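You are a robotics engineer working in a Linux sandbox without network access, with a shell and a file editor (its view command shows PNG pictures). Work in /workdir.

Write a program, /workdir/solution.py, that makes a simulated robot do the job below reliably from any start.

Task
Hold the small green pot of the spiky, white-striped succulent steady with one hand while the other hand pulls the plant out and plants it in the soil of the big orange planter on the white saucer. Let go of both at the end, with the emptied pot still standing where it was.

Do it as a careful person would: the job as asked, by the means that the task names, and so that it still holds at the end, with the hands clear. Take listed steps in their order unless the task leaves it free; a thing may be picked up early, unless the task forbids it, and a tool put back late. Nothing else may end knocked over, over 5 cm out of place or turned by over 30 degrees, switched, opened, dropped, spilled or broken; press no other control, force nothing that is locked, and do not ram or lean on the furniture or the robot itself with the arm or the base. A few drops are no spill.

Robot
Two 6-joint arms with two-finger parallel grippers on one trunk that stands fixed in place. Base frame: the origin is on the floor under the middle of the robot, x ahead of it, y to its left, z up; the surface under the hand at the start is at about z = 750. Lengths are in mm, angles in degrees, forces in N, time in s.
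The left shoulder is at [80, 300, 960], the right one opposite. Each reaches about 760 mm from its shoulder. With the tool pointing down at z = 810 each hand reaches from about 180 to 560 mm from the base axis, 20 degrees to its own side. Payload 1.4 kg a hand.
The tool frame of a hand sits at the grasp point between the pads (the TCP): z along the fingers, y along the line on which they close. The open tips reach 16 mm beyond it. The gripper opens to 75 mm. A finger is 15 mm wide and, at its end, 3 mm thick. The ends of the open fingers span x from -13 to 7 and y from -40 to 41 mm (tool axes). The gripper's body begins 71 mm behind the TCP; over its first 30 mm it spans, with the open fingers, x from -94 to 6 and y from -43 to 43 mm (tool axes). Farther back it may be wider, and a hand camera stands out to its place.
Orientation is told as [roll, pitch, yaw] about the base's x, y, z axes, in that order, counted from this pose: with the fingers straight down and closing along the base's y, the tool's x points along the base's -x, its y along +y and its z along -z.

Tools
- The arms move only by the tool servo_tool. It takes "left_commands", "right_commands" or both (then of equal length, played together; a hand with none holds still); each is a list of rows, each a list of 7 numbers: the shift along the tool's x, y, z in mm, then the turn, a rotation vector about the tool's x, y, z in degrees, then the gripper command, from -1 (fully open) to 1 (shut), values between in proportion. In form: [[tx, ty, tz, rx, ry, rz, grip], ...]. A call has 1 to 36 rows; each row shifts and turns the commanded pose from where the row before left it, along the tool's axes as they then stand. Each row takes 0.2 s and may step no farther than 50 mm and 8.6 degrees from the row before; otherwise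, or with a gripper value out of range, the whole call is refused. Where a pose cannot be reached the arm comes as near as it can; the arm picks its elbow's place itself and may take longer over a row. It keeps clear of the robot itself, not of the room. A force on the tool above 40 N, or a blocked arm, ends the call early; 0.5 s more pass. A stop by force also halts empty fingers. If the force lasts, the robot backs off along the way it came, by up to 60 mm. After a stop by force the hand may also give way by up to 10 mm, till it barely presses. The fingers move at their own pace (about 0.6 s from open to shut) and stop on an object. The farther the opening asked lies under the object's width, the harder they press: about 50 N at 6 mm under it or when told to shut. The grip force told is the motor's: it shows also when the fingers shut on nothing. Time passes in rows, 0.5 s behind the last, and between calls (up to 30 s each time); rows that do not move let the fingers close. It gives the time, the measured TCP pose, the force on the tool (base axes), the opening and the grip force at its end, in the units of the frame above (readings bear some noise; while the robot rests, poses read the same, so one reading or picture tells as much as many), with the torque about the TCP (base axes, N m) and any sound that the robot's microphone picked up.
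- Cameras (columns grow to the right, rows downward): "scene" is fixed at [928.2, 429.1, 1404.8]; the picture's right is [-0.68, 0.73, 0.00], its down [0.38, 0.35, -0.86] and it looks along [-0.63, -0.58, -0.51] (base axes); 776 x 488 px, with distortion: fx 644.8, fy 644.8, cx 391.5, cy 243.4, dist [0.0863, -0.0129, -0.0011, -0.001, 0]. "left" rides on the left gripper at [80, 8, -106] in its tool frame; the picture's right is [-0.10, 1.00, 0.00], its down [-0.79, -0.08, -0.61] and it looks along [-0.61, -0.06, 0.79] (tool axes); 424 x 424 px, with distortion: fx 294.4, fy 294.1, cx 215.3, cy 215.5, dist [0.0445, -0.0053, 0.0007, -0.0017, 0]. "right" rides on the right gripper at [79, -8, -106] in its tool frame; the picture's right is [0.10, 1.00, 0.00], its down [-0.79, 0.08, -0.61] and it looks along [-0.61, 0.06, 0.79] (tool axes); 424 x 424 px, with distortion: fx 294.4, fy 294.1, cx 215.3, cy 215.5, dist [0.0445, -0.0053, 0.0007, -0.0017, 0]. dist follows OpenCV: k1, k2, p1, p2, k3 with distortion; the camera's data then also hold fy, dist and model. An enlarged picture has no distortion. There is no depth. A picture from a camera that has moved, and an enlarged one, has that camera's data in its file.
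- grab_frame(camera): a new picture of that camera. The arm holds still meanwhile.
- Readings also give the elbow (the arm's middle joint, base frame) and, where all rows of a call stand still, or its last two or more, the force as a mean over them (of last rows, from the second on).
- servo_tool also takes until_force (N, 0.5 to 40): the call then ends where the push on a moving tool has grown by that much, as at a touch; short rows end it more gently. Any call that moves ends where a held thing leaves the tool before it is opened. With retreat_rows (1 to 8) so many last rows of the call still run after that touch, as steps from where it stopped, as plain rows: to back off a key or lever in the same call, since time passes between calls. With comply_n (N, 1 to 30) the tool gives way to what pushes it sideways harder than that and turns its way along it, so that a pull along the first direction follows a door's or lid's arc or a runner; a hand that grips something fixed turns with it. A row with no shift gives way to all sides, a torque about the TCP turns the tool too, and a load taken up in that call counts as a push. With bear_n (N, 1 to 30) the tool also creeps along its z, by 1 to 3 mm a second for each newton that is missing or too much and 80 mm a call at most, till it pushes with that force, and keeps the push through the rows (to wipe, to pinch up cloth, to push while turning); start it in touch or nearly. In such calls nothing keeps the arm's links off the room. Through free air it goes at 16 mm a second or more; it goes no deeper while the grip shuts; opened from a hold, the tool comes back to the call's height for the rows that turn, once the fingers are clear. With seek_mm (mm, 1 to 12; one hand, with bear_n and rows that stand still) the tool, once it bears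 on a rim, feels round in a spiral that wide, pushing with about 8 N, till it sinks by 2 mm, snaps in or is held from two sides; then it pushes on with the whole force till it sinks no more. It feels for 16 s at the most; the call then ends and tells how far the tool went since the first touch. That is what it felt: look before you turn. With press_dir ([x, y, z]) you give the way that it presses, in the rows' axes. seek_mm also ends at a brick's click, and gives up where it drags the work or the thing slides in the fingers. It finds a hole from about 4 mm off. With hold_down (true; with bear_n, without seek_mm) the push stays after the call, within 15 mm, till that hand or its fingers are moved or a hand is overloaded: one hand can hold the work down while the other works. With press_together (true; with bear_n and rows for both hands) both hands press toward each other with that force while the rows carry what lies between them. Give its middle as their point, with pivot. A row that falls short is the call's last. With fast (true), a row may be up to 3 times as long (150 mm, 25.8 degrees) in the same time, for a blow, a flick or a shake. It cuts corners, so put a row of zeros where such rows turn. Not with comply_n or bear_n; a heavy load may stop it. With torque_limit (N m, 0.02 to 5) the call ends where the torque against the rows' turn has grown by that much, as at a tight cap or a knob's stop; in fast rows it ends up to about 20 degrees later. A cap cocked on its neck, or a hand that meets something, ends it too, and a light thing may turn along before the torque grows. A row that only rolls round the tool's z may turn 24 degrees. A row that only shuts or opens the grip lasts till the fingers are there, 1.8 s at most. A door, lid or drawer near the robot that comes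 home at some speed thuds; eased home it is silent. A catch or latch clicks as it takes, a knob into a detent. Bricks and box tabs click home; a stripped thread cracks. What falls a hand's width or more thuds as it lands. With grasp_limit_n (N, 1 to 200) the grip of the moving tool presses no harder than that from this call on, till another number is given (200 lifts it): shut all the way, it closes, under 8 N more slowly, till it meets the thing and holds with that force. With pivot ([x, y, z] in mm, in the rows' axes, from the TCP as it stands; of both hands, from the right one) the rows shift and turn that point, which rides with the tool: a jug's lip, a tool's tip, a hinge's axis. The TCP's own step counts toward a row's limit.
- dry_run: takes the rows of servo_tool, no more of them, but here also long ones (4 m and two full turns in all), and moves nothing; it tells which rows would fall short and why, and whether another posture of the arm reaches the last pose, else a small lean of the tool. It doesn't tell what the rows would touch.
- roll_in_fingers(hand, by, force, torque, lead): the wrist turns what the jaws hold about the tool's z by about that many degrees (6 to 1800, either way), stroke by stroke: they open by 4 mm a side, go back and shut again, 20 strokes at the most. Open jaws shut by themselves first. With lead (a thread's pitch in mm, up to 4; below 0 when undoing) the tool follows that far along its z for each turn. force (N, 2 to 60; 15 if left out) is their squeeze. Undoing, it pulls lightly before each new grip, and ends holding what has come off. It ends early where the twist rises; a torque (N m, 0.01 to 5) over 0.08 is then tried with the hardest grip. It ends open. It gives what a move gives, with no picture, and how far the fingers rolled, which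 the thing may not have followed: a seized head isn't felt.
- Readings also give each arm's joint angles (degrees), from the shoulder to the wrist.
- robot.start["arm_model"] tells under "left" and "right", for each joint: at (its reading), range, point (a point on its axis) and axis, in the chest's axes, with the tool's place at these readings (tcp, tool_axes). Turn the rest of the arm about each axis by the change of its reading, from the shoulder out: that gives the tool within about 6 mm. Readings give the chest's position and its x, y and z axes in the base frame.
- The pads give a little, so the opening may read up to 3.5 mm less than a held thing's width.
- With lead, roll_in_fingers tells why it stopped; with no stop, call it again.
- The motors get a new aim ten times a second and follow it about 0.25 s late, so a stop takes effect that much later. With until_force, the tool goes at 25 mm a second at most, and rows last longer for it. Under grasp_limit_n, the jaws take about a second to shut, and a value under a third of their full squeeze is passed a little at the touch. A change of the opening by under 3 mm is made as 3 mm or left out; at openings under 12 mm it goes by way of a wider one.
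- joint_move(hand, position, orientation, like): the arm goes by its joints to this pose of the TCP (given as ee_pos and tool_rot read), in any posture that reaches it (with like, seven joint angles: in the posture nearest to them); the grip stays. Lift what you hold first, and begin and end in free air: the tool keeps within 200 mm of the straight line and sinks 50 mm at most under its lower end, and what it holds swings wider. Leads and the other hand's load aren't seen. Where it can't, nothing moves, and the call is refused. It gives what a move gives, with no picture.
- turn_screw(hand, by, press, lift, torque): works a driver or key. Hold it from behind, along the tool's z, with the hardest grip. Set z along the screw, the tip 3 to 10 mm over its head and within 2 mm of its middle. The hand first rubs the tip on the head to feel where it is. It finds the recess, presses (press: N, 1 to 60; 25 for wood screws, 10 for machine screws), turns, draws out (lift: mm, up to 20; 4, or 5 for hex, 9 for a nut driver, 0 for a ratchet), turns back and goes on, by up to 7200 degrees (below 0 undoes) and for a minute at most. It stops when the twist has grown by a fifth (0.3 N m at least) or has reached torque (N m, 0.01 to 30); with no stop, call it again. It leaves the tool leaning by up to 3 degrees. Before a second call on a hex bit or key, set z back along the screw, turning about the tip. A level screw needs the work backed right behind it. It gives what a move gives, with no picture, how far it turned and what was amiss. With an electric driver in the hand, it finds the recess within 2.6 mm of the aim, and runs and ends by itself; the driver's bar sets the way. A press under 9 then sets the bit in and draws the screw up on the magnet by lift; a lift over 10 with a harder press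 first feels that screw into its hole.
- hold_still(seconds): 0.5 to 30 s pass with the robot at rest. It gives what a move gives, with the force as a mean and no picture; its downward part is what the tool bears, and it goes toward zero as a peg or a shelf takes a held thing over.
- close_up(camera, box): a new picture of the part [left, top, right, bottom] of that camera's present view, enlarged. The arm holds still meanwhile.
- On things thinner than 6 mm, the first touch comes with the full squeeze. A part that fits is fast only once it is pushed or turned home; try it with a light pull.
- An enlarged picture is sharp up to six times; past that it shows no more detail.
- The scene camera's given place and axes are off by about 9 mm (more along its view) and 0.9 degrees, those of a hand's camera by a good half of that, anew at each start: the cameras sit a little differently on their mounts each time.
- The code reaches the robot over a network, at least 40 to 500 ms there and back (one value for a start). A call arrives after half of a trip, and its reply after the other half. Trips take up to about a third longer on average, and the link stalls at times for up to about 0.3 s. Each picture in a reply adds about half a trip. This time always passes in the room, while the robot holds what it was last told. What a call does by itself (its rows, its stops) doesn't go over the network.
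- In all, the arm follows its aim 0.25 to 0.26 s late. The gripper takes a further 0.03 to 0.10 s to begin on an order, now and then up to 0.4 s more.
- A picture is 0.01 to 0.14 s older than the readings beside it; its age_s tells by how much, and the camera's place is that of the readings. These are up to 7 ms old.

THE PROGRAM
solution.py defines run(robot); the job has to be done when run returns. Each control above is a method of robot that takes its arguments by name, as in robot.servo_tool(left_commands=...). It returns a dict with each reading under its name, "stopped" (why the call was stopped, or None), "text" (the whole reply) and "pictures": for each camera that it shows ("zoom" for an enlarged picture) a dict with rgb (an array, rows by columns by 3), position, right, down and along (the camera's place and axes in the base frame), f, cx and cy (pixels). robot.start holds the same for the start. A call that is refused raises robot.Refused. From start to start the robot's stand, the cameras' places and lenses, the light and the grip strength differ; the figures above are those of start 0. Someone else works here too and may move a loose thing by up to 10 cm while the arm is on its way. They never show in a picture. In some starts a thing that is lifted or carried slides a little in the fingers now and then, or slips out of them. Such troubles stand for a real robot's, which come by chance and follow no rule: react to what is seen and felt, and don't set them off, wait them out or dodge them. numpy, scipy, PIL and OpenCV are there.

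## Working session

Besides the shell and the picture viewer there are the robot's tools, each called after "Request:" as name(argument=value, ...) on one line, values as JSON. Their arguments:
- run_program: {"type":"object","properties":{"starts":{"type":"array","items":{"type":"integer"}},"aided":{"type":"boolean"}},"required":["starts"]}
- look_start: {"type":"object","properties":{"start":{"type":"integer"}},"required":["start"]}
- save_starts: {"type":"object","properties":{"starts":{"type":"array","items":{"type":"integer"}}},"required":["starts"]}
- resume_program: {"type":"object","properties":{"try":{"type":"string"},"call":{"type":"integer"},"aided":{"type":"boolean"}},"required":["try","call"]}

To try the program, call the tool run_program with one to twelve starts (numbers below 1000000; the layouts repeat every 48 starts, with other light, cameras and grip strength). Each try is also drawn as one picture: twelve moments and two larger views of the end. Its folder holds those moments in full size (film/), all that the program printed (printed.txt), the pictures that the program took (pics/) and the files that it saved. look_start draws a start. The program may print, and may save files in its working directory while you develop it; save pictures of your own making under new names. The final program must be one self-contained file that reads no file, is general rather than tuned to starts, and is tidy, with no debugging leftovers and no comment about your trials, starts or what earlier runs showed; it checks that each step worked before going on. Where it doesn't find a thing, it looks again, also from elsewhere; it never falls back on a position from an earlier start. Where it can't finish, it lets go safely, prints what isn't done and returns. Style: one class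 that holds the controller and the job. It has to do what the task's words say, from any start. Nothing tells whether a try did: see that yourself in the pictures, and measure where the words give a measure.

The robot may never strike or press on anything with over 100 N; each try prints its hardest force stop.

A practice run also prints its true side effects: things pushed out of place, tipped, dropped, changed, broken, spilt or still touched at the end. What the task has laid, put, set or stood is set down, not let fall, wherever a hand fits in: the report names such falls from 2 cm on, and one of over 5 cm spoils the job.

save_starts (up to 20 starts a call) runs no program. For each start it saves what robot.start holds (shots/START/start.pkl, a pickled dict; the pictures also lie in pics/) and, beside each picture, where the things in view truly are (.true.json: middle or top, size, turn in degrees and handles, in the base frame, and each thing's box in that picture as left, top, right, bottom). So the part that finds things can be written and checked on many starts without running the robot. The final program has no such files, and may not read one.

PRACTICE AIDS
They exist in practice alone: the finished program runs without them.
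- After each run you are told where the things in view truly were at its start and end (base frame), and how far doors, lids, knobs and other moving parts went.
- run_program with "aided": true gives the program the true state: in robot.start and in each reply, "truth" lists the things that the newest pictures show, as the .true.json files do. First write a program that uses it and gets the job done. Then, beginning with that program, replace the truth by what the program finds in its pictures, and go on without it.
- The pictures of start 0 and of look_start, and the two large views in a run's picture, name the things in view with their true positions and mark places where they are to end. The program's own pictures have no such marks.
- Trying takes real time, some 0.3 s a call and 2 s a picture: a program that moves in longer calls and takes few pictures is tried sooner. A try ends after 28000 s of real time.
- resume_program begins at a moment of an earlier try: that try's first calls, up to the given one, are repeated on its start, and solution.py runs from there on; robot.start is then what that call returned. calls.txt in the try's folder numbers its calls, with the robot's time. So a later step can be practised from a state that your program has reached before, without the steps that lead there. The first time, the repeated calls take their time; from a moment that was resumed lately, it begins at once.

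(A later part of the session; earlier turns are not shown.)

Request:
run_program(starts=[2001,2002,2003,2004,2005,2006,2007,2008,2009,2010,2011,2012])

```text
start 2001: the program ran to its end; ended at 213 s after 104 calls; force stops 0; side effects: none; picture: runs/069_start2001/film.png
truly, at the start (base frame, mm): zebra haworthia nursery pot middle [510.0, 100.0, 779.0], turned -90.0 degrees; zebra haworthia middle [510.0, 98.0, 806.0], turned -90.0 degrees; terracotta-coloured planter middle [515.0, -149.0, 815.0], turned -90.0 degrees; jade crassula middle [472.0, -101.0, 841.0], turned -90.0 degrees; white saucer middle [510.0, -150.0, 761.0], turned -90.0 degrees; metal scoop middle [695.0, 300.0, 771.0], turned 82.0 degrees; spoon middle [772.0, 300.0, 759.0], turned -84.0 degrees; green echeveria nursery pot middle [809.0, -179.0, 779.0], turned -89.0 degrees; watering jug middle [735.0, 585.0, 822.0], turned 110.0 degrees
truly, at the end (base frame, mm): zebra haworthia nursery pot middle [513.0, 96.0, 779.0], turned -90.0 degrees; zebra haworthia middle [533.0, -163.0, 852.0], turned -68.0 degrees; jade crassula middle [471.0, -100.0, 841.0], turned -92.0 degrees; terracotta-coloured planter middle [514.0, -149.0, 815.0], turned -90.0 degrees; white saucer middle [510.0, -150.0, 761.0], turned -90.0 degrees; metal scoop middle [695.0, 300.0, 771.0], turned 82.0 degrees; spoon middle [772.0, 300.0, 759.0], turned -84.0 degrees; green echeveria middle [805.0, -181.0, 801.0], turned -89.0 degrees; green echeveria nursery pot middle [809.0, -179.0, 779.0], turned -89.0 degrees; watering jug middle [735.0, 585.0, 822.0], turned 110.0 degrees; potting mix tub middle [775.0, 85.0, 785.0], turned -90.0 degrees; plant mister trigger middle [865.0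, 361.0, 930.0], turned to -0.0 degrees (shut 0.0, open 20.0)
truly, parts that move: plant mister trigger turns from 0 (shut) to 20 (open) degrees: -0 at the start, -0 to -0 on the way, -0 at the end
The succulent stands in the planter and its empty pot where it was.

start 2002: the program ran to its end; ended at 227 s after 110 calls; force stops 0; side effects: none; picture: runs/069_start2002/film.png
truly, at the start (base frame, mm): zebra haworthia nursery pot middle [560.0, 100.0, 779.0], turned -90.0 degrees; zebra haworthia middle [560.0, 98.0, 806.0], turned -90.0 degrees; terracotta-coloured planter middle [565.0, -149.0, 815.0], turned -90.0 degrees; jade crassula middle [522.0, -101.0, 841.0], turned -90.0 degrees; white saucer middle [560.0, -150.0, 761.0], turned -90.0 degrees; metal scoop middle [745.0, 300.0, 771.0], turned 82.0 degrees; spoon middle [822.0, 300.0, 759.0], turned -84.0 degrees
truly, at the end (base frame, mm): zebra haworthia nursery pot middle [565.0, 97.0, 779.0], turned -91.0 degrees; zebra haworthia middle [579.0, -168.0, 851.0], turned -71.0 degrees; jade crassula middle [522.0, -100.0, 841.0], turned -93.0 degrees; terracotta-coloured planter middle [564.0, -149.0, 815.0], turned -90.0 degrees; white saucer middle [560.0, -150.0, 761.0], turned -90.0 degrees; metal scoop middle [745.0, 300.0, 771.0], turned 82.0 degrees; green echeveria middle [855.0, -181.0, 801.0], turned -89.0 degrees; green echeveria nursery pot middle [859.0, -179.0, 779.0], turned -89.0 degrees; spoon middle [822.0, 300.0, 759.0], turned -84.0 degrees
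truly, parts that move: plant mister trigger turns from 0 (shut) to 20 (open) degrees: -0 at the start, -0 to -0 on the way, -0 at the end
The succulent stands in the planter and its empty pot where it was.

start 2003: the program ran to its end; ended at 250 s after 119 calls; force stops 0; side effects: none; picture: runs/069_start2003/film.png
truly, at the start (base frame, mm): zebra haworthia nursery pot middle [610.0, 100.0, 779.0], turned -90.0 degrees; zebra haworthia middle [610.0, 98.0, 806.0], turned -90.0 degrees; jade crassula middle [572.0, -101.0, 841.0], turned -90.0 degrees; terracotta-coloured planter middle [615.0, -149.0, 815.0], turned -90.0 degrees; white saucer middle [610.0, -150.0, 761.0], turned -90.0 degrees; metal scoop middle [795.0, 300.0, 771.0], turned 82.0 degrees
truly, at the end (base frame, mm): zebra haworthia nursery pot middle [615.0, 99.0, 779.0], turned -88.0 degrees; zebra haworthia middle [633.0, -168.0, 850.0], turned -77.0 degrees; jade crassula middle [572.0, -102.0, 841.0], turned -90.0 degrees; terracotta-coloured planter middle [616.0, -150.0, 815.0], turned -91.0 degrees; white saucer middle [610.0, -150.0, 761.0], turned -90.0 degrees; metal scoop middle [795.0, 300.0, 771.0], turned 82.0 degrees; green echeveria middle [905.0, -181.0, 801.0], turned -89.0 degrees; green echeveria nursery pot middle [909.0, -179.0, 779.0], turned -89.0 degrees
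truly, parts that move: plant mister trigger turns from 0 (shut) to 20 (open) degrees: -0 at the start, -0 to -0 on the way, -0 at the end
The succulent stands in the planter and its empty pot where it was.

start 2004: the program ran to its end; ended at 330 s after 181 calls; force stops 0; side effects: haworthia was dropped, not set down; picture: runs/069_start2004/film.png
truly, at the start (base frame, mm): zebra haworthia nursery pot middle [510.0, 100.0, 779.0], turned -90.0 degrees; zebra haworthia middle [510.0, 98.0, 806.0], turned -90.0 degrees; terracotta-coloured planter middle [515.0, -149.0, 815.0], turned -90.0 degrees; jade crassula middle [472.0, -101.0, 841.0], turned -90.0 degrees; white saucer middle [510.0, -150.0, 761.0], turned -90.0 degrees; metal scoop middle [695.0, 300.0, 771.0], turned 82.0 degrees; dusty empty nursery pot middle [734.0, -408.0, 773.0], turned -82.0 degrees; spoon middle [772.0, 300.0, 759.0], turned -84.0 degrees; green echeveria nursery pot middle [809.0, -179.0, 779.0], turned -89.0 degrees; watering jug middle [735.0, 585.0, 822.0], turned 110.0 degrees; potting mix tub middle [775.0, 85.0, 785.0], turned -90.0 degrees
truly, at the end (base frame, mm): zebra haworthia nursery pot middle [515.0, 99.0, 779.0], turned -89.0 degrees; zebra haworthia middle [526.0, -9.0, 774.0], turned -109.0 degrees; jade crassula middle [472.0, -101.0, 841.0], turned -90.0 degrees; terracotta-coloured planter middle [515.0, -149.0, 815.0], turned -90.0 degrees; white saucer middle [510.0, -150.0, 761.0], turned -90.0 degrees; metal scoop middle [695.0, 300.0, 771.0], turned 82.0 degrees; spoon middle [772.0, 300.0, 759.0], turned -84.0 degrees; potting mix tub middle [775.0, 85.0, 785.0], turned -90.0 degrees; watering jug middle [735.0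, 585.0, 822.0], turned 110.0 degrees; green echeveria middle [805.0, -181.0, 801.0], turned -89.0 degrees; plant mister trigger middle [865.0, 361.0, 930.0], turned to -0.0 degrees (shut 0.0, open 20.0); green echeveria nursery pot middle [809.0, -179.0, 779.0], turned -89.0 degrees
truly, parts that move: plant mister trigger turns from 0 (shut) to 20 (open) degrees: -0 at the start, -0 to -0 on the way, -0 at the end
Trying again: the move was stopped in row 14 (right hand): the held thing left the tool.
Trying again: the right hand has no posture for the work.
Trying again: the right hand has no posture for the work.
Trying again: the right hand has no posture for the work.
Not done: moving the plant into the planter, because the right hand has no posture for the work.

start 2005: the program ran to its end; ended at 231 s after 110 calls; force stops 0; side effects: none; picture: runs/069_start2005/film.png
truly, at the start (base frame, mm): zebra haworthia nursery pot middle [560.0, 100.0, 779.0], turned -90.0 degrees; zebra haworthia middle [560.0, 98.0, 806.0], turned -90.0 degrees; terracotta-coloured planter middle [565.0, -149.0, 815.0], turned -90.0 degrees; jade crassula middle [522.0, -101.0, 841.0], turned -90.0 degrees; white saucer middle [560.0, -150.0, 761.0], turned -90.0 degrees; metal scoop middle [745.0, 300.0, 771.0], turned 82.0 degrees; dusty empty nursery pot middle [784.0, -408.0, 773.0], turned -82.0 degrees
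truly, at the end (base frame, mm): zebra haworthia nursery pot middle [563.0, 97.0, 779.0], turned -91.0 degrees; zebra haworthia middle [583.0, -166.0, 851.0], turned -72.0 degrees; jade crassula middle [522.0, -100.0, 841.0], turned -93.0 degrees; terracotta-coloured planter middle [565.0, -150.0, 815.0], turned -91.0 degrees; white saucer middle [560.0, -150.0, 761.0], turned -90.0 degrees; metal scoop middle [745.0, 300.0, 771.0], turned 82.0 degrees; dusty empty nursery pot middle [784.0, -408.0, 773.0], turned -82.0 degrees; green echeveria middle [855.0, -181.0, 801.0], turned -89.0 degrees; green echeveria nursery pot middle [859.0, -179.0, 779.0], turned -89.0 degrees; spoon middle [822.0, 300.0, 759.0], turned -84.0 degrees; empty nursery pot middle [816.0, -495.0, 779.0], turned -63.0 degrees
truly, parts that move: plant mister trigger turns from 0 (shut) to 20 (open) degrees: -0 at the start, -0 to -0 on the way, -0 at the end
The succulent stands in the planter and its empty pot where it was.

start 2006: the program ran to its end; ended at 341 s after 203 calls; force stops 0; side effects: haworthia is still touched; haworthia was dropped, not set down; picture: runs/069_start2006/film.png
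truly, at the start (base frame, mm): zebra haworthia nursery pot middle [610.0, 100.0, 779.0], turned -90.0 degrees; zebra haworthia middle [610.0, 98.0, 806.0], turned -90.0 degrees; jade crassula middle [572.0, -101.0, 841.0], turned -90.0 degrees; terracotta-coloured planter middle [615.0, -149.0, 815.0], turned -90.0 degrees; white saucer middle [610.0, -150.0, 761.0], turned -90.0 degrees; metal scoop middle [795.0, 300.0, 771.0], turned 82.0 degrees
truly, at the end (base frame, mm): zebra haworthia nursery pot middle [615.0, 97.0, 779.0], turned -89.0 degrees; zebra haworthia middle [173.0, 42.0, 99.0], turned -18.0 degrees; terracotta-coloured planter middle [615.0, -149.0, 815.0], turned -90.0 degrees; jade crassula middle [572.0, -101.0, 841.0], turned -90.0 degrees; white saucer middle [610.0, -150.0, 761.0], turned -90.0 degrees; green echeveria middle [905.0, -181.0, 801.0], turned -89.0 degrees; green echeveria nursery pot middle [909.0, -179.0, 779.0], turned -89.0 degrees; dusty empty nursery pot middle [834.0, -408.0, 773.0], turned -82.0 degrees; blue echeveria middle [971.0, -182.0, 800.0], turned -92.0 degrees; blue echeveria nursery pot middle [976.0, -180.0, 779.0], turned -92.0 degrees; string-of-tears succulent middle [1018.0, -193.0, 802.0], turned -93.0 degrees; metal scoop middle [795.0, 300.0, 771.0], turned 82.0 degrees; coral cactus middle [928.0, -439.0, 772.0], turned 33.0 degrees; empty nursery pot middle [866.0, -495.0, 779.0], turned -63.0 degrees; string-of-tears succulent nursery pot middle [1042.0, -183.0, 779.0], turned -93.0 degrees; potting mix tub middle [875.0, 85.0, 785.0], turned -90.0 degrees
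truly, parts that move: plant mister trigger turns from 0 (shut) to 20 (open) degrees: -0 at the start, -0 to -0 on the way, -0 at the end
Trying again: the move was stopped in row 14 (right hand): the held thing left the tool.
Trying again: the fallen plant wasn't found.
Trying again: the fallen plant wasn't found.
Trying again: the fallen plant wasn't found.
Not done: moving the plant into the planter, because the fallen plant wasn't found.

start 2007: the program ran to its end; ended at 227 s after 105 calls; force stops 0; side effects: none; picture: runs/069_start2007/film.png
truly, at the start (base frame, mm): zebra haworthia nursery pot middle [510.0, 100.0, 779.0], turned -90.0 degrees; zebra haworthia middle [510.0, 98.0, 806.0], turned -90.0 degrees; terracotta-coloured planter middle [515.0, -149.0, 815.0], turned -90.0 degrees; jade crassula middle [472.0, -101.0, 841.0], turned -90.0 degrees; white saucer middle [510.0, -150.0, 761.0], turned -90.0 degrees; metal scoop middle [695.0, 300.0, 771.0], turned 82.0 degrees; dusty empty nursery pot middle [734.0, -408.0, 773.0], turned -82.0 degrees; spoon middle [772.0, 300.0, 759.0], turned -84.0 degrees; green echeveria nursery pot middle [809.0, -179.0, 779.0], turned -89.0 degrees; potting mix tub middle [775.0, 85.0, 785.0], turned -90.0 degrees
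truly, at the end (base frame, mm): zebra haworthia nursery pot middle [514.0, 98.0, 779.0], turned -90.0 degrees; zebra haworthia middle [534.0, -164.0, 853.0], turned -71.0 degrees; jade crassula middle [472.0, -100.0, 841.0], turned -92.0 degrees; terracotta-coloured planter middle [515.0, -149.0, 815.0], turned -90.0 degrees; white saucer middle [510.0, -150.0, 761.0], turned -90.0 degrees; metal scoop middle [695.0, 300.0, 771.0], turned 82.0 degrees; spoon middle [772.0, 300.0, 759.0], turned -84.0 degrees; green echeveria middle [805.0, -181.0, 801.0], turned -89.0 degrees; green echeveria nursery pot middle [809.0, -179.0, 779.0], turned -89.0 degrees; potting mix tub middle [775.0, 85.0, 785.0], turned -90.0 degrees; watering jug middle [735.0, 585.0, 822.0], turned 110.0 degrees; plant mister trigger middle [865.0, 361.0, 930.0], turned to -0.0 degrees (shut 0.0, open 20.0)
truly, parts that move: plant mister trigger turns from 0 (shut) to 20 (open) degrees: -0 at the start, -0 to -0 on the way, -0 at the end
The succulent stands in the planter and its empty pot where it was.

start 2008: the program ran to its end; ended at 236 s after 109 calls; force stops 0; side effects: none; picture: runs/069_start2008/film.png
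truly, at the start (base frame, mm): zebra haworthia nursery pot middle [560.0, 100.0, 779.0], turned -90.0 degrees; zebra haworthia middle [560.0, 98.0, 806.0], turned -90.0 degrees; terracotta-coloured planter middle [565.0, -149.0, 815.0], turned -90.0 degrees; jade crassula middle [522.0, -101.0, 841.0], turned -90.0 degrees; white saucer middle [560.0, -150.0, 761.0], turned -90.0 degrees; metal scoop middle [745.0, 300.0, 771.0], turned 82.0 degrees; spoon middle [822.0, 300.0, 759.0], turned -84.0 degrees
truly, at the end (base frame, mm): zebra haworthia nursery pot middle [565.0, 97.0, 779.0], turned -90.0 degrees; zebra haworthia middle [582.0, -167.0, 853.0], turned -63.0 degrees; jade crassula middle [522.0, -100.0, 841.0], turned -93.0 degrees; terracotta-coloured planter middle [565.0, -149.0, 815.0], turned -91.0 degrees; white saucer middle [560.0, -150.0, 761.0], turned -90.0 degrees; metal scoop middle [745.0, 300.0, 771.0], turned 82.0 degrees; green echeveria middle [855.0, -181.0, 801.0], turned -89.0 degrees; green echeveria nursery pot middle [859.0, -179.0, 779.0], turned -89.0 degrees; spoon middle [822.0, 300.0, 759.0], turned -84.0 degrees
truly, parts that move: plant mister trigger turns from 0 (shut) to 20 (open) degrees: -0 at the start, -0 to -0 on the way, -0 at the end
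The succulent stands in the planter and its empty pot where it was.

start 2009: the program ran to its end; ended at 230 s after 111 calls; force stops 0; side effects: none; picture: runs/069_start2009/film.png
truly, at the start (base frame, mm): zebra haworthia nursery pot middle [510.0, 100.0, 779.0], turned -90.0 degrees; zebra haworthia middle [510.0, 98.0, 806.0], turned -90.0 degrees; terracotta-coloured planter middle [515.0, -149.0, 815.0], turned -90.0 degrees; jade crassula middle [472.0, -101.0, 841.0], turned -90.0 degrees; white saucer middle [510.0, -150.0, 761.0], turned -90.0 degrees; metal scoop middle [695.0, 300.0, 771.0], turned 82.0 degrees; dusty empty nursery pot middle [734.0, -408.0, 773.0], turned -82.0 degrees; spoon middle [772.0, 300.0, 759.0], turned -84.0 degrees; green echeveria middle [805.0, -181.0, 801.0], turned -89.0 degrees; green echeveria nursery pot middle [809.0, -179.0, 779.0], turned -89.0 degrees; watering jug middle [735.0, 585.0, 822.0], turned 110.0 degrees; potting mix tub middle [775.0, 85.0, 785.0], turned -90.0 degrees
truly, at the end (base frame, mm): zebra haworthia nursery pot middle [509.0, 95.0, 779.0], turned -89.0 degrees; zebra haworthia middle [531.0, -166.0, 853.0], turned -67.0 degrees; jade crassula middle [472.0, -100.0, 841.0], turned -92.0 degrees; terracotta-coloured planter middle [514.0, -149.0, 815.0], turned -90.0 degrees; white saucer middle [510.0, -150.0, 761.0], turned -90.0 degrees; metal scoop middle [695.0, 300.0, 771.0], turned 82.0 degrees; spoon middle [772.0, 300.0, 759.0], turned -84.0 degrees; green echeveria middle [805.0, -181.0, 801.0], turned -89.0 degrees; green echeveria nursery pot middle [809.0, -179.0, 779.0], turned -89.0 degrees; watering jug middle [735.0, 585.0, 822.0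], turned 110.0 degrees; potting mix tub middle [775.0, 85.0, 785.0], turned -90.0 degrees; plant mister trigger middle [865.0, 361.0, 930.0], turned to -0.0 degrees (shut 0.0, open 20.0)
truly, parts that move: plant mister trigger turns from 0 (shut) to 20 (open) degrees: -0 at the start, -0 to -0 on the way, -0 at the end
The succulent stands in the planter and its empty pot where it was.

start 2010: the program ran to its end; ended at 246 s after 111 calls; force stops 0; side effects: none; picture: runs/069_start2010/film.png
truly, at the start (base frame, mm): zebra haworthia nursery pot middle [560.0, 100.0, 779.0], turned -90.0 degrees; zebra haworthia middle [560.0, 98.0, 806.0], turned -90.0 degrees; terracotta-coloured planter middle [565.0, -149.0, 815.0], turned -90.0 degrees; jade crassula middle [522.0, -101.0, 841.0], turned -90.0 degrees; white saucer middle [560.0, -150.0, 761.0], turned -90.0 degrees; metal scoop middle [745.0, 300.0, 771.0], turned 82.0 degrees; dusty empty nursery pot middle [784.0, -408.0, 773.0], turned -82.0 degrees; spoon middle [822.0, 300.0, 759.0], turned -84.0 degrees
truly, at the end (base frame, mm): zebra haworthia nursery pot middle [559.0, 97.0, 779.0], turned -87.0 degrees; zebra haworthia middle [581.0, -162.0, 852.0], turned -60.0 degrees; jade crassula middle [522.0, -101.0, 841.0], turned -91.0 degrees; terracotta-coloured planter middle [565.0, -149.0, 815.0], turned -90.0 degrees; white saucer middle [560.0, -150.0, 761.0], turned -90.0 degrees; metal scoop middle [745.0, 300.0, 771.0], turned 82.0 degrees; green echeveria middle [855.0, -181.0, 801.0], turned -89.0 degrees; green echeveria nursery pot middle [859.0, -179.0, 779.0], turned -89.0 degrees; spoon middle [822.0, 300.0, 759.0], turned -84.0 degrees
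truly, parts that move: plant mister trigger turns from 0 (shut) to 20 (open) degrees: -0 at the start, -0 to -0 on the way, -0 at the end
The succulent stands in the planter and its empty pot where it was.

start 2011: the program ran to its end; ended at 221 s after 106 calls; force stops 0; side effects: none; picture: runs/069_start2011/film.png
truly, at the start (base frame, mm): zebra haworthia nursery pot middle [510.0, 100.0, 779.0], turned -90.0 degrees; zebra haworthia middle [510.0, 98.0, 806.0], turned -90.0 degrees; terracotta-coloured planter middle [515.0, -149.0, 815.0], turned -90.0 degrees; jade crassula middle [472.0, -101.0, 841.0], turned -90.0 degrees; white saucer middle [510.0, -150.0, 761.0], turned -90.0 degrees; metal scoop middle [695.0, 300.0, 771.0], turned 82.0 degrees; dusty empty nursery pot middle [734.0, -408.0, 773.0], turned -82.0 degrees; spoon middle [772.0, 300.0, 759.0], turned -84.0 degrees; empty nursery pot middle [766.0, -495.0, 779.0], turned -63.0 degrees; green echeveria middle [805.0, -181.0, 801.0], turned -89.0 degrees; green echeveria nursery pot middle [809.0, -179.0, 779.0], turned -89.0 degrees; potting mix tub middle [775.0, 85.0, 785.0], turned -90.0 degrees
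truly, at the end (base frame, mm): zebra haworthia nursery pot middle [515.0, 99.0, 779.0], turned -91.0 degrees; zebra haworthia middle [533.0, -167.0, 853.0], turned -59.0 degrees; terracotta-coloured planter middle [514.0, -149.0, 815.0], turned -90.0 degrees; jade crassula middle [472.0, -100.0, 841.0], turned -93.0 degrees; white saucer middle [510.0, -150.0, 761.0], turned -90.0 degrees; metal scoop middle [695.0, 300.0, 771.0], turned 82.0 degrees; dusty empty nursery pot middle [734.0, -408.0, 773.0], turned -82.0 degrees; green echeveria middle [805.0, -181.0, 801.0], turned -89.0 degrees; spoon middle [772.0, 300.0, 759.0], turned -84.0 degrees; green echeveria nursery pot middle [809.0, -179.0, 779.0], turned -89.0 degrees; empty nursery pot middle [766.0, -495.0, 779.0], turned -63.0 degrees; potting mix tub middle [775.0, 85.0, 785.0], turned -90.0 degrees; watering jug middle [735.0, 585.0, 822.0], turned 110.0 degrees; blue echeveria middle [871.0, -182.0, 800.0], turned -92.0 degrees; plant mister trigger middle [865.0, 361.0, 930.0], turned to -0.0 degrees (shut 0.0, open 20.0); coral cactus middle [828.0, -439.0, 772.0], turned 33.0 degrees
truly, parts that move: plant mister trigger turns from 0 (shut) to 20 (open) degrees: -0 at the start, -0 to -0 on the way, -0 at the end
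The succulent stands in the planter and its empty pot where it was.

start 2012: the program ran to its end; ended at 230 s after 113 calls; force stops 0; side effects: none; picture: runs/069_start2012/film.png
truly, at the start (base frame, mm): zebra haworthia nursery pot middle [560.0, 100.0, 779.0], turned -90.0 degrees; zebra haworthia middle [560.0, 98.0, 806.0], turned -90.0 degrees; terracotta-coloured planter middle [565.0, -149.0, 815.0], turned -90.0 degrees; jade crassula middle [522.0, -101.0, 841.0], turned -90.0 degrees; white saucer middle [560.0, -150.0, 761.0], turned -90.0 degrees; metal scoop middle [745.0, 300.0, 771.0], turned 82.0 degrees; dusty empty nursery pot middle [784.0, -408.0, 773.0], turned -82.0 degrees; spoon middle [822.0, 300.0, 759.0], turned -84.0 degrees
truly, at the end (base frame, mm): zebra haworthia nursery pot middle [559.0, 97.0, 779.0], turned -89.0 degrees; zebra haworthia middle [582.0, -165.0, 852.0], turned -71.0 degrees; jade crassula middle [521.0, -99.0, 841.0], turned -92.0 degrees; terracotta-coloured planter middle [564.0, -148.0, 815.0], turned -90.0 degrees; white saucer middle [560.0, -150.0, 761.0], turned -90.0 degrees; metal scoop middle [745.0, 300.0, 771.0], turned 82.0 degrees; dusty empty nursery pot middle [784.0, -408.0, 773.0], turned -82.0 degrees; green echeveria middle [855.0, -181.0, 801.0], turned -89.0 degrees; green echeveria nursery pot middle [859.0, -179.0, 779.0], turned -89.0 degrees; spoon middle [822.0, 300.0, 759.0], turned -84.0 degrees
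truly, parts that move: plant mister trigger turns from 0 (shut) to 20 (open) degrees: -0 at the start, -0 to -0 on the way, -0 at the end
The succulent stands in the planter and its empty pot where it was.
```

```bash
cd /workdir; for s in 2004 2006; do sed -n 52,85p runs/069_start$s/calls.txt | tr '\n' ';'; echo; ls runs/069_start$s/film; done
```

```text
52 74.9 s servo_tool;53 76.6 s servo_tool;54 77.8 s servo_tool;55 79.4 s servo_tool;56 81.2 s servo_tool;57 82.9 s servo_tool;58 84.7 s servo_tool;59 86.5 s servo_tool;60 88.2 s servo_tool;61 90.4 s servo_tool;62 94.8 s servo_tool;63 95.7 s servo_tool;64 97.1 s servo_tool;65 98.3 s servo_tool;66 100.0 s servo_tool;67 102.8 s servo_tool;68 105.9 s servo_tool;69 106.0 s grab_frame;70 106.3 s close_up;71 107.4 s grab_frame;72 110.3 s servo_tool;73 114.3 s servo_tool;74 114.5 s grab_frame;75 117.1 s servo_tool;76 122.2 s servo_tool;77 122.3 s grab_frame;78 123.7 s servo_tool;79 129.2 s servo_tool;80 129.4 s grab_frame;81 130.9 s servo_tool;82 133.0 s servo_tool;83 133.2 s grab_frame;84 136.0 s servo_tool;85 140.4 s servo_tool;
00_0s.png
01_15s.png
02_28s.png
03_53s.png
04_72s.png
05_95s.png
06_114s.png
07_149s.png
08_181s.png
09_234s.png
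10_274s.png
11_330s.png
52 73.3 s grab_frame;53 73.5 s close_up;54 75.9 s servo_tool;55 77.6 s servo_tool;56 78.7 s servo_tool;57 80.1 s servo_tool;58 81.8 s servo_tool;59 83.5 s servo_tool;60 85.4 s servo_tool;61 87.1 s servo_tool;62 88.8 s servo_tool;63 90.5 s servo_tool;64 92.1 s servo_tool;65 96.5 s servo_tool;66 97.3 s servo_tool;67 98.5 s servo_tool;68 99.6 s servo_tool;69 101.4 s servo_tool;70 104.4 s servo_tool;71 107.3 s servo_tool;72 107.4 s grab_frame;73 107.6 s close_up;74 108.4 s grab_frame;75 111.2 s servo_tool;76 113.8 s servo_tool;77 113.9 s grab_frame;78 116.6 s servo_tool;79 118.8 s servo_tool;80 119.0 s grab_frame;81 121.6 s servo_tool;82 124.7 s servo_tool;83 124.9 s grab_frame;84 127.5 s servo_tool;85 130.8 s servo_tool;
00_0s.png
01_14s.png
02_29s.png
03_52s.png
04_72s.png
05_96s.png
06_119s.png
07_155s.png
08_186s.png
09_231s.png
10_276s.png
11_341s.png
```

View /workdir/runs/069_start2004/film.png

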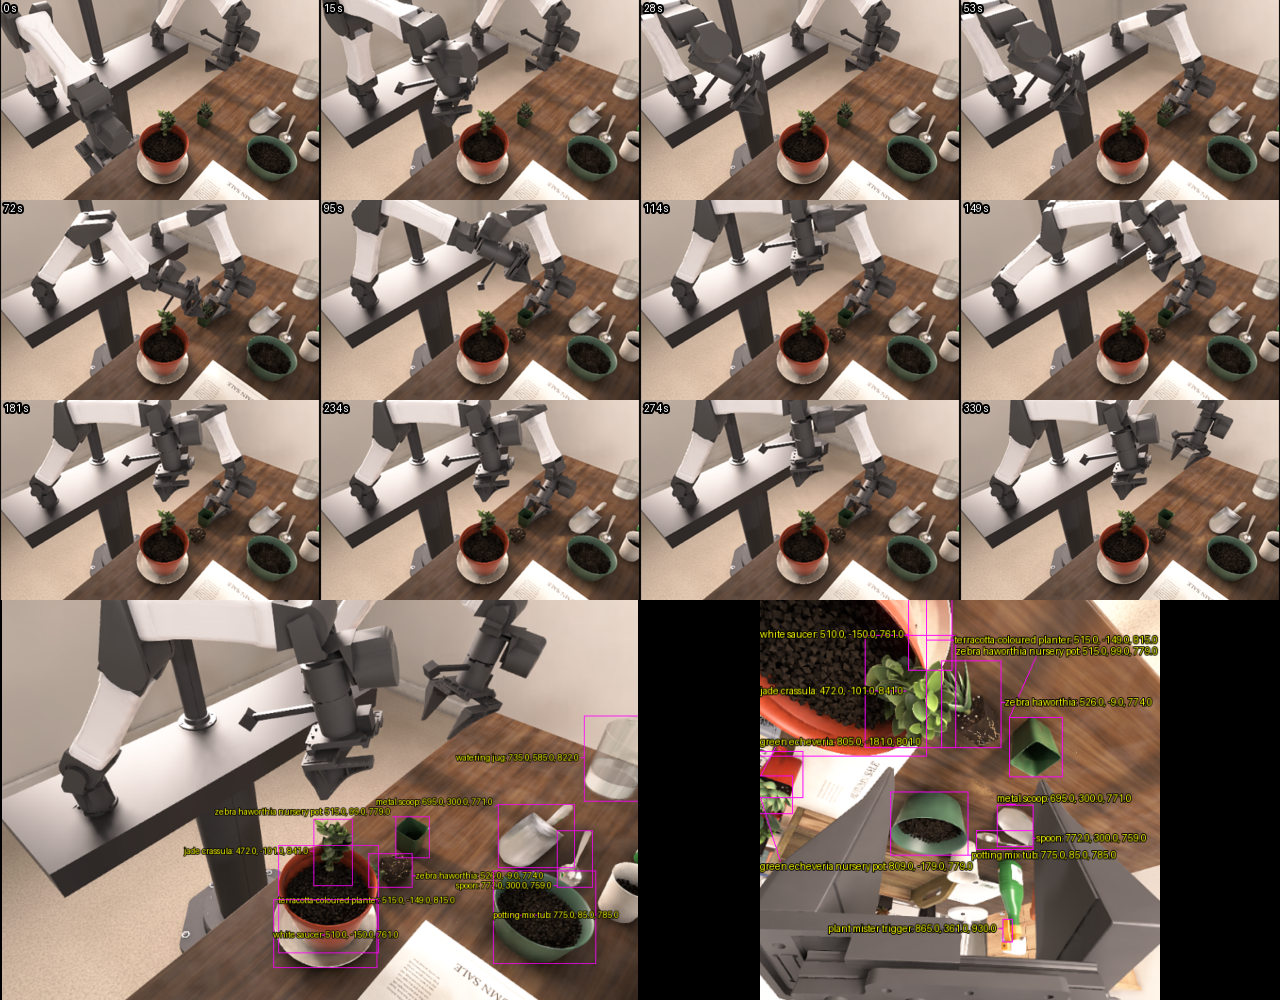

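View /workdir/runs/069_start2006/film.png

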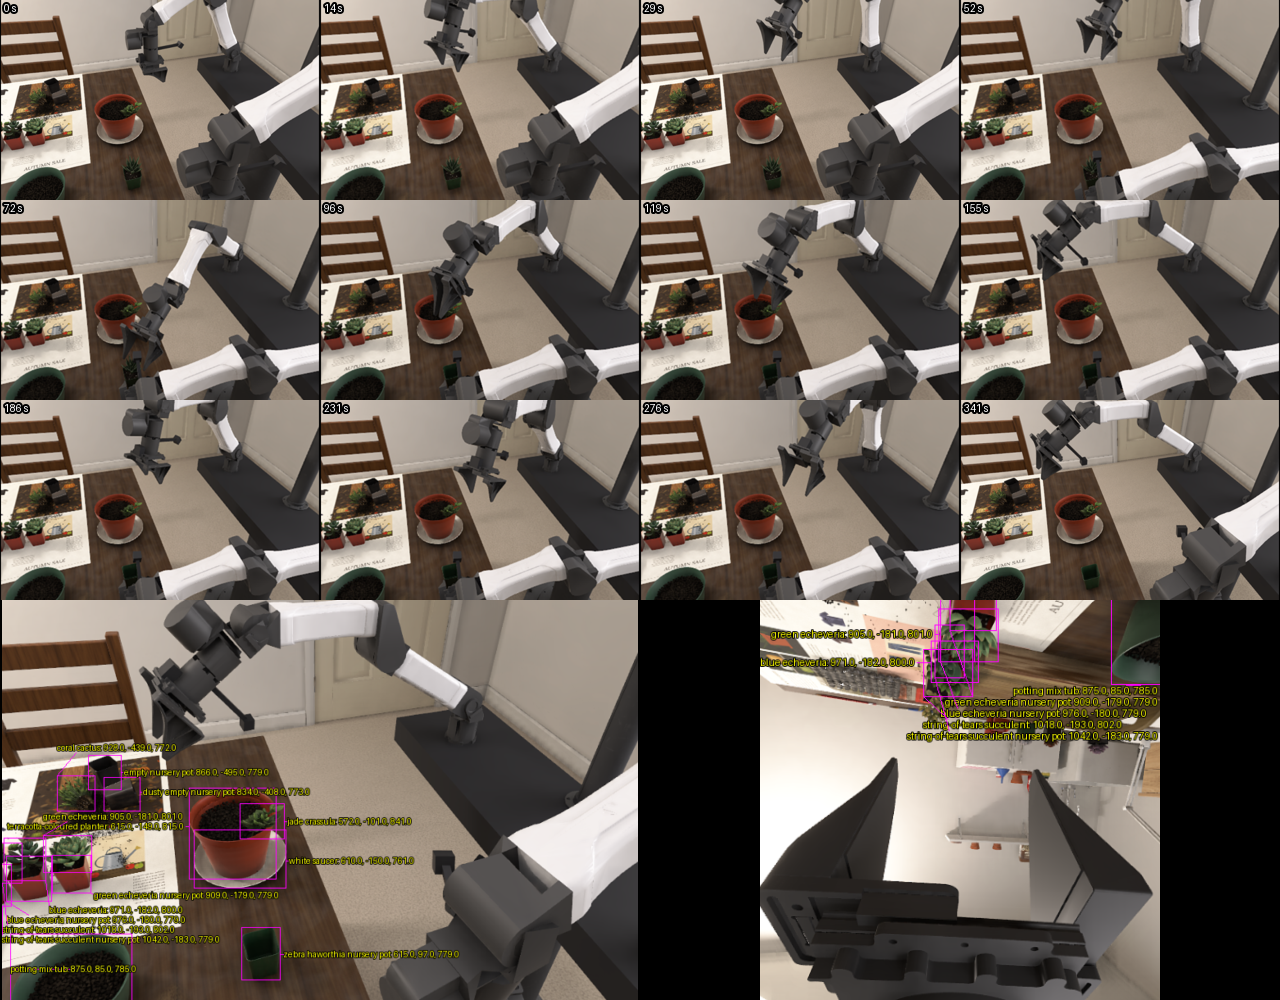

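```bash
cd /workdir; ls; ls runs | tail -20; cmp dev/job.py solution.py && echo same; wc -l dev/job.py
```

```text
dev
pics
runs
shots
solution.py
start0
068_start19
068_start2
068_start28
068_start37
068_start4
068_start41
068_start44
068_start707
069_start2001
069_start2002
069_start2003
069_start2004
069_start2005
069_start2006
069_start2007
069_start2008
069_start2009
069_start2010
069_start2011
069_start2012
same
961 dev/job.py
```

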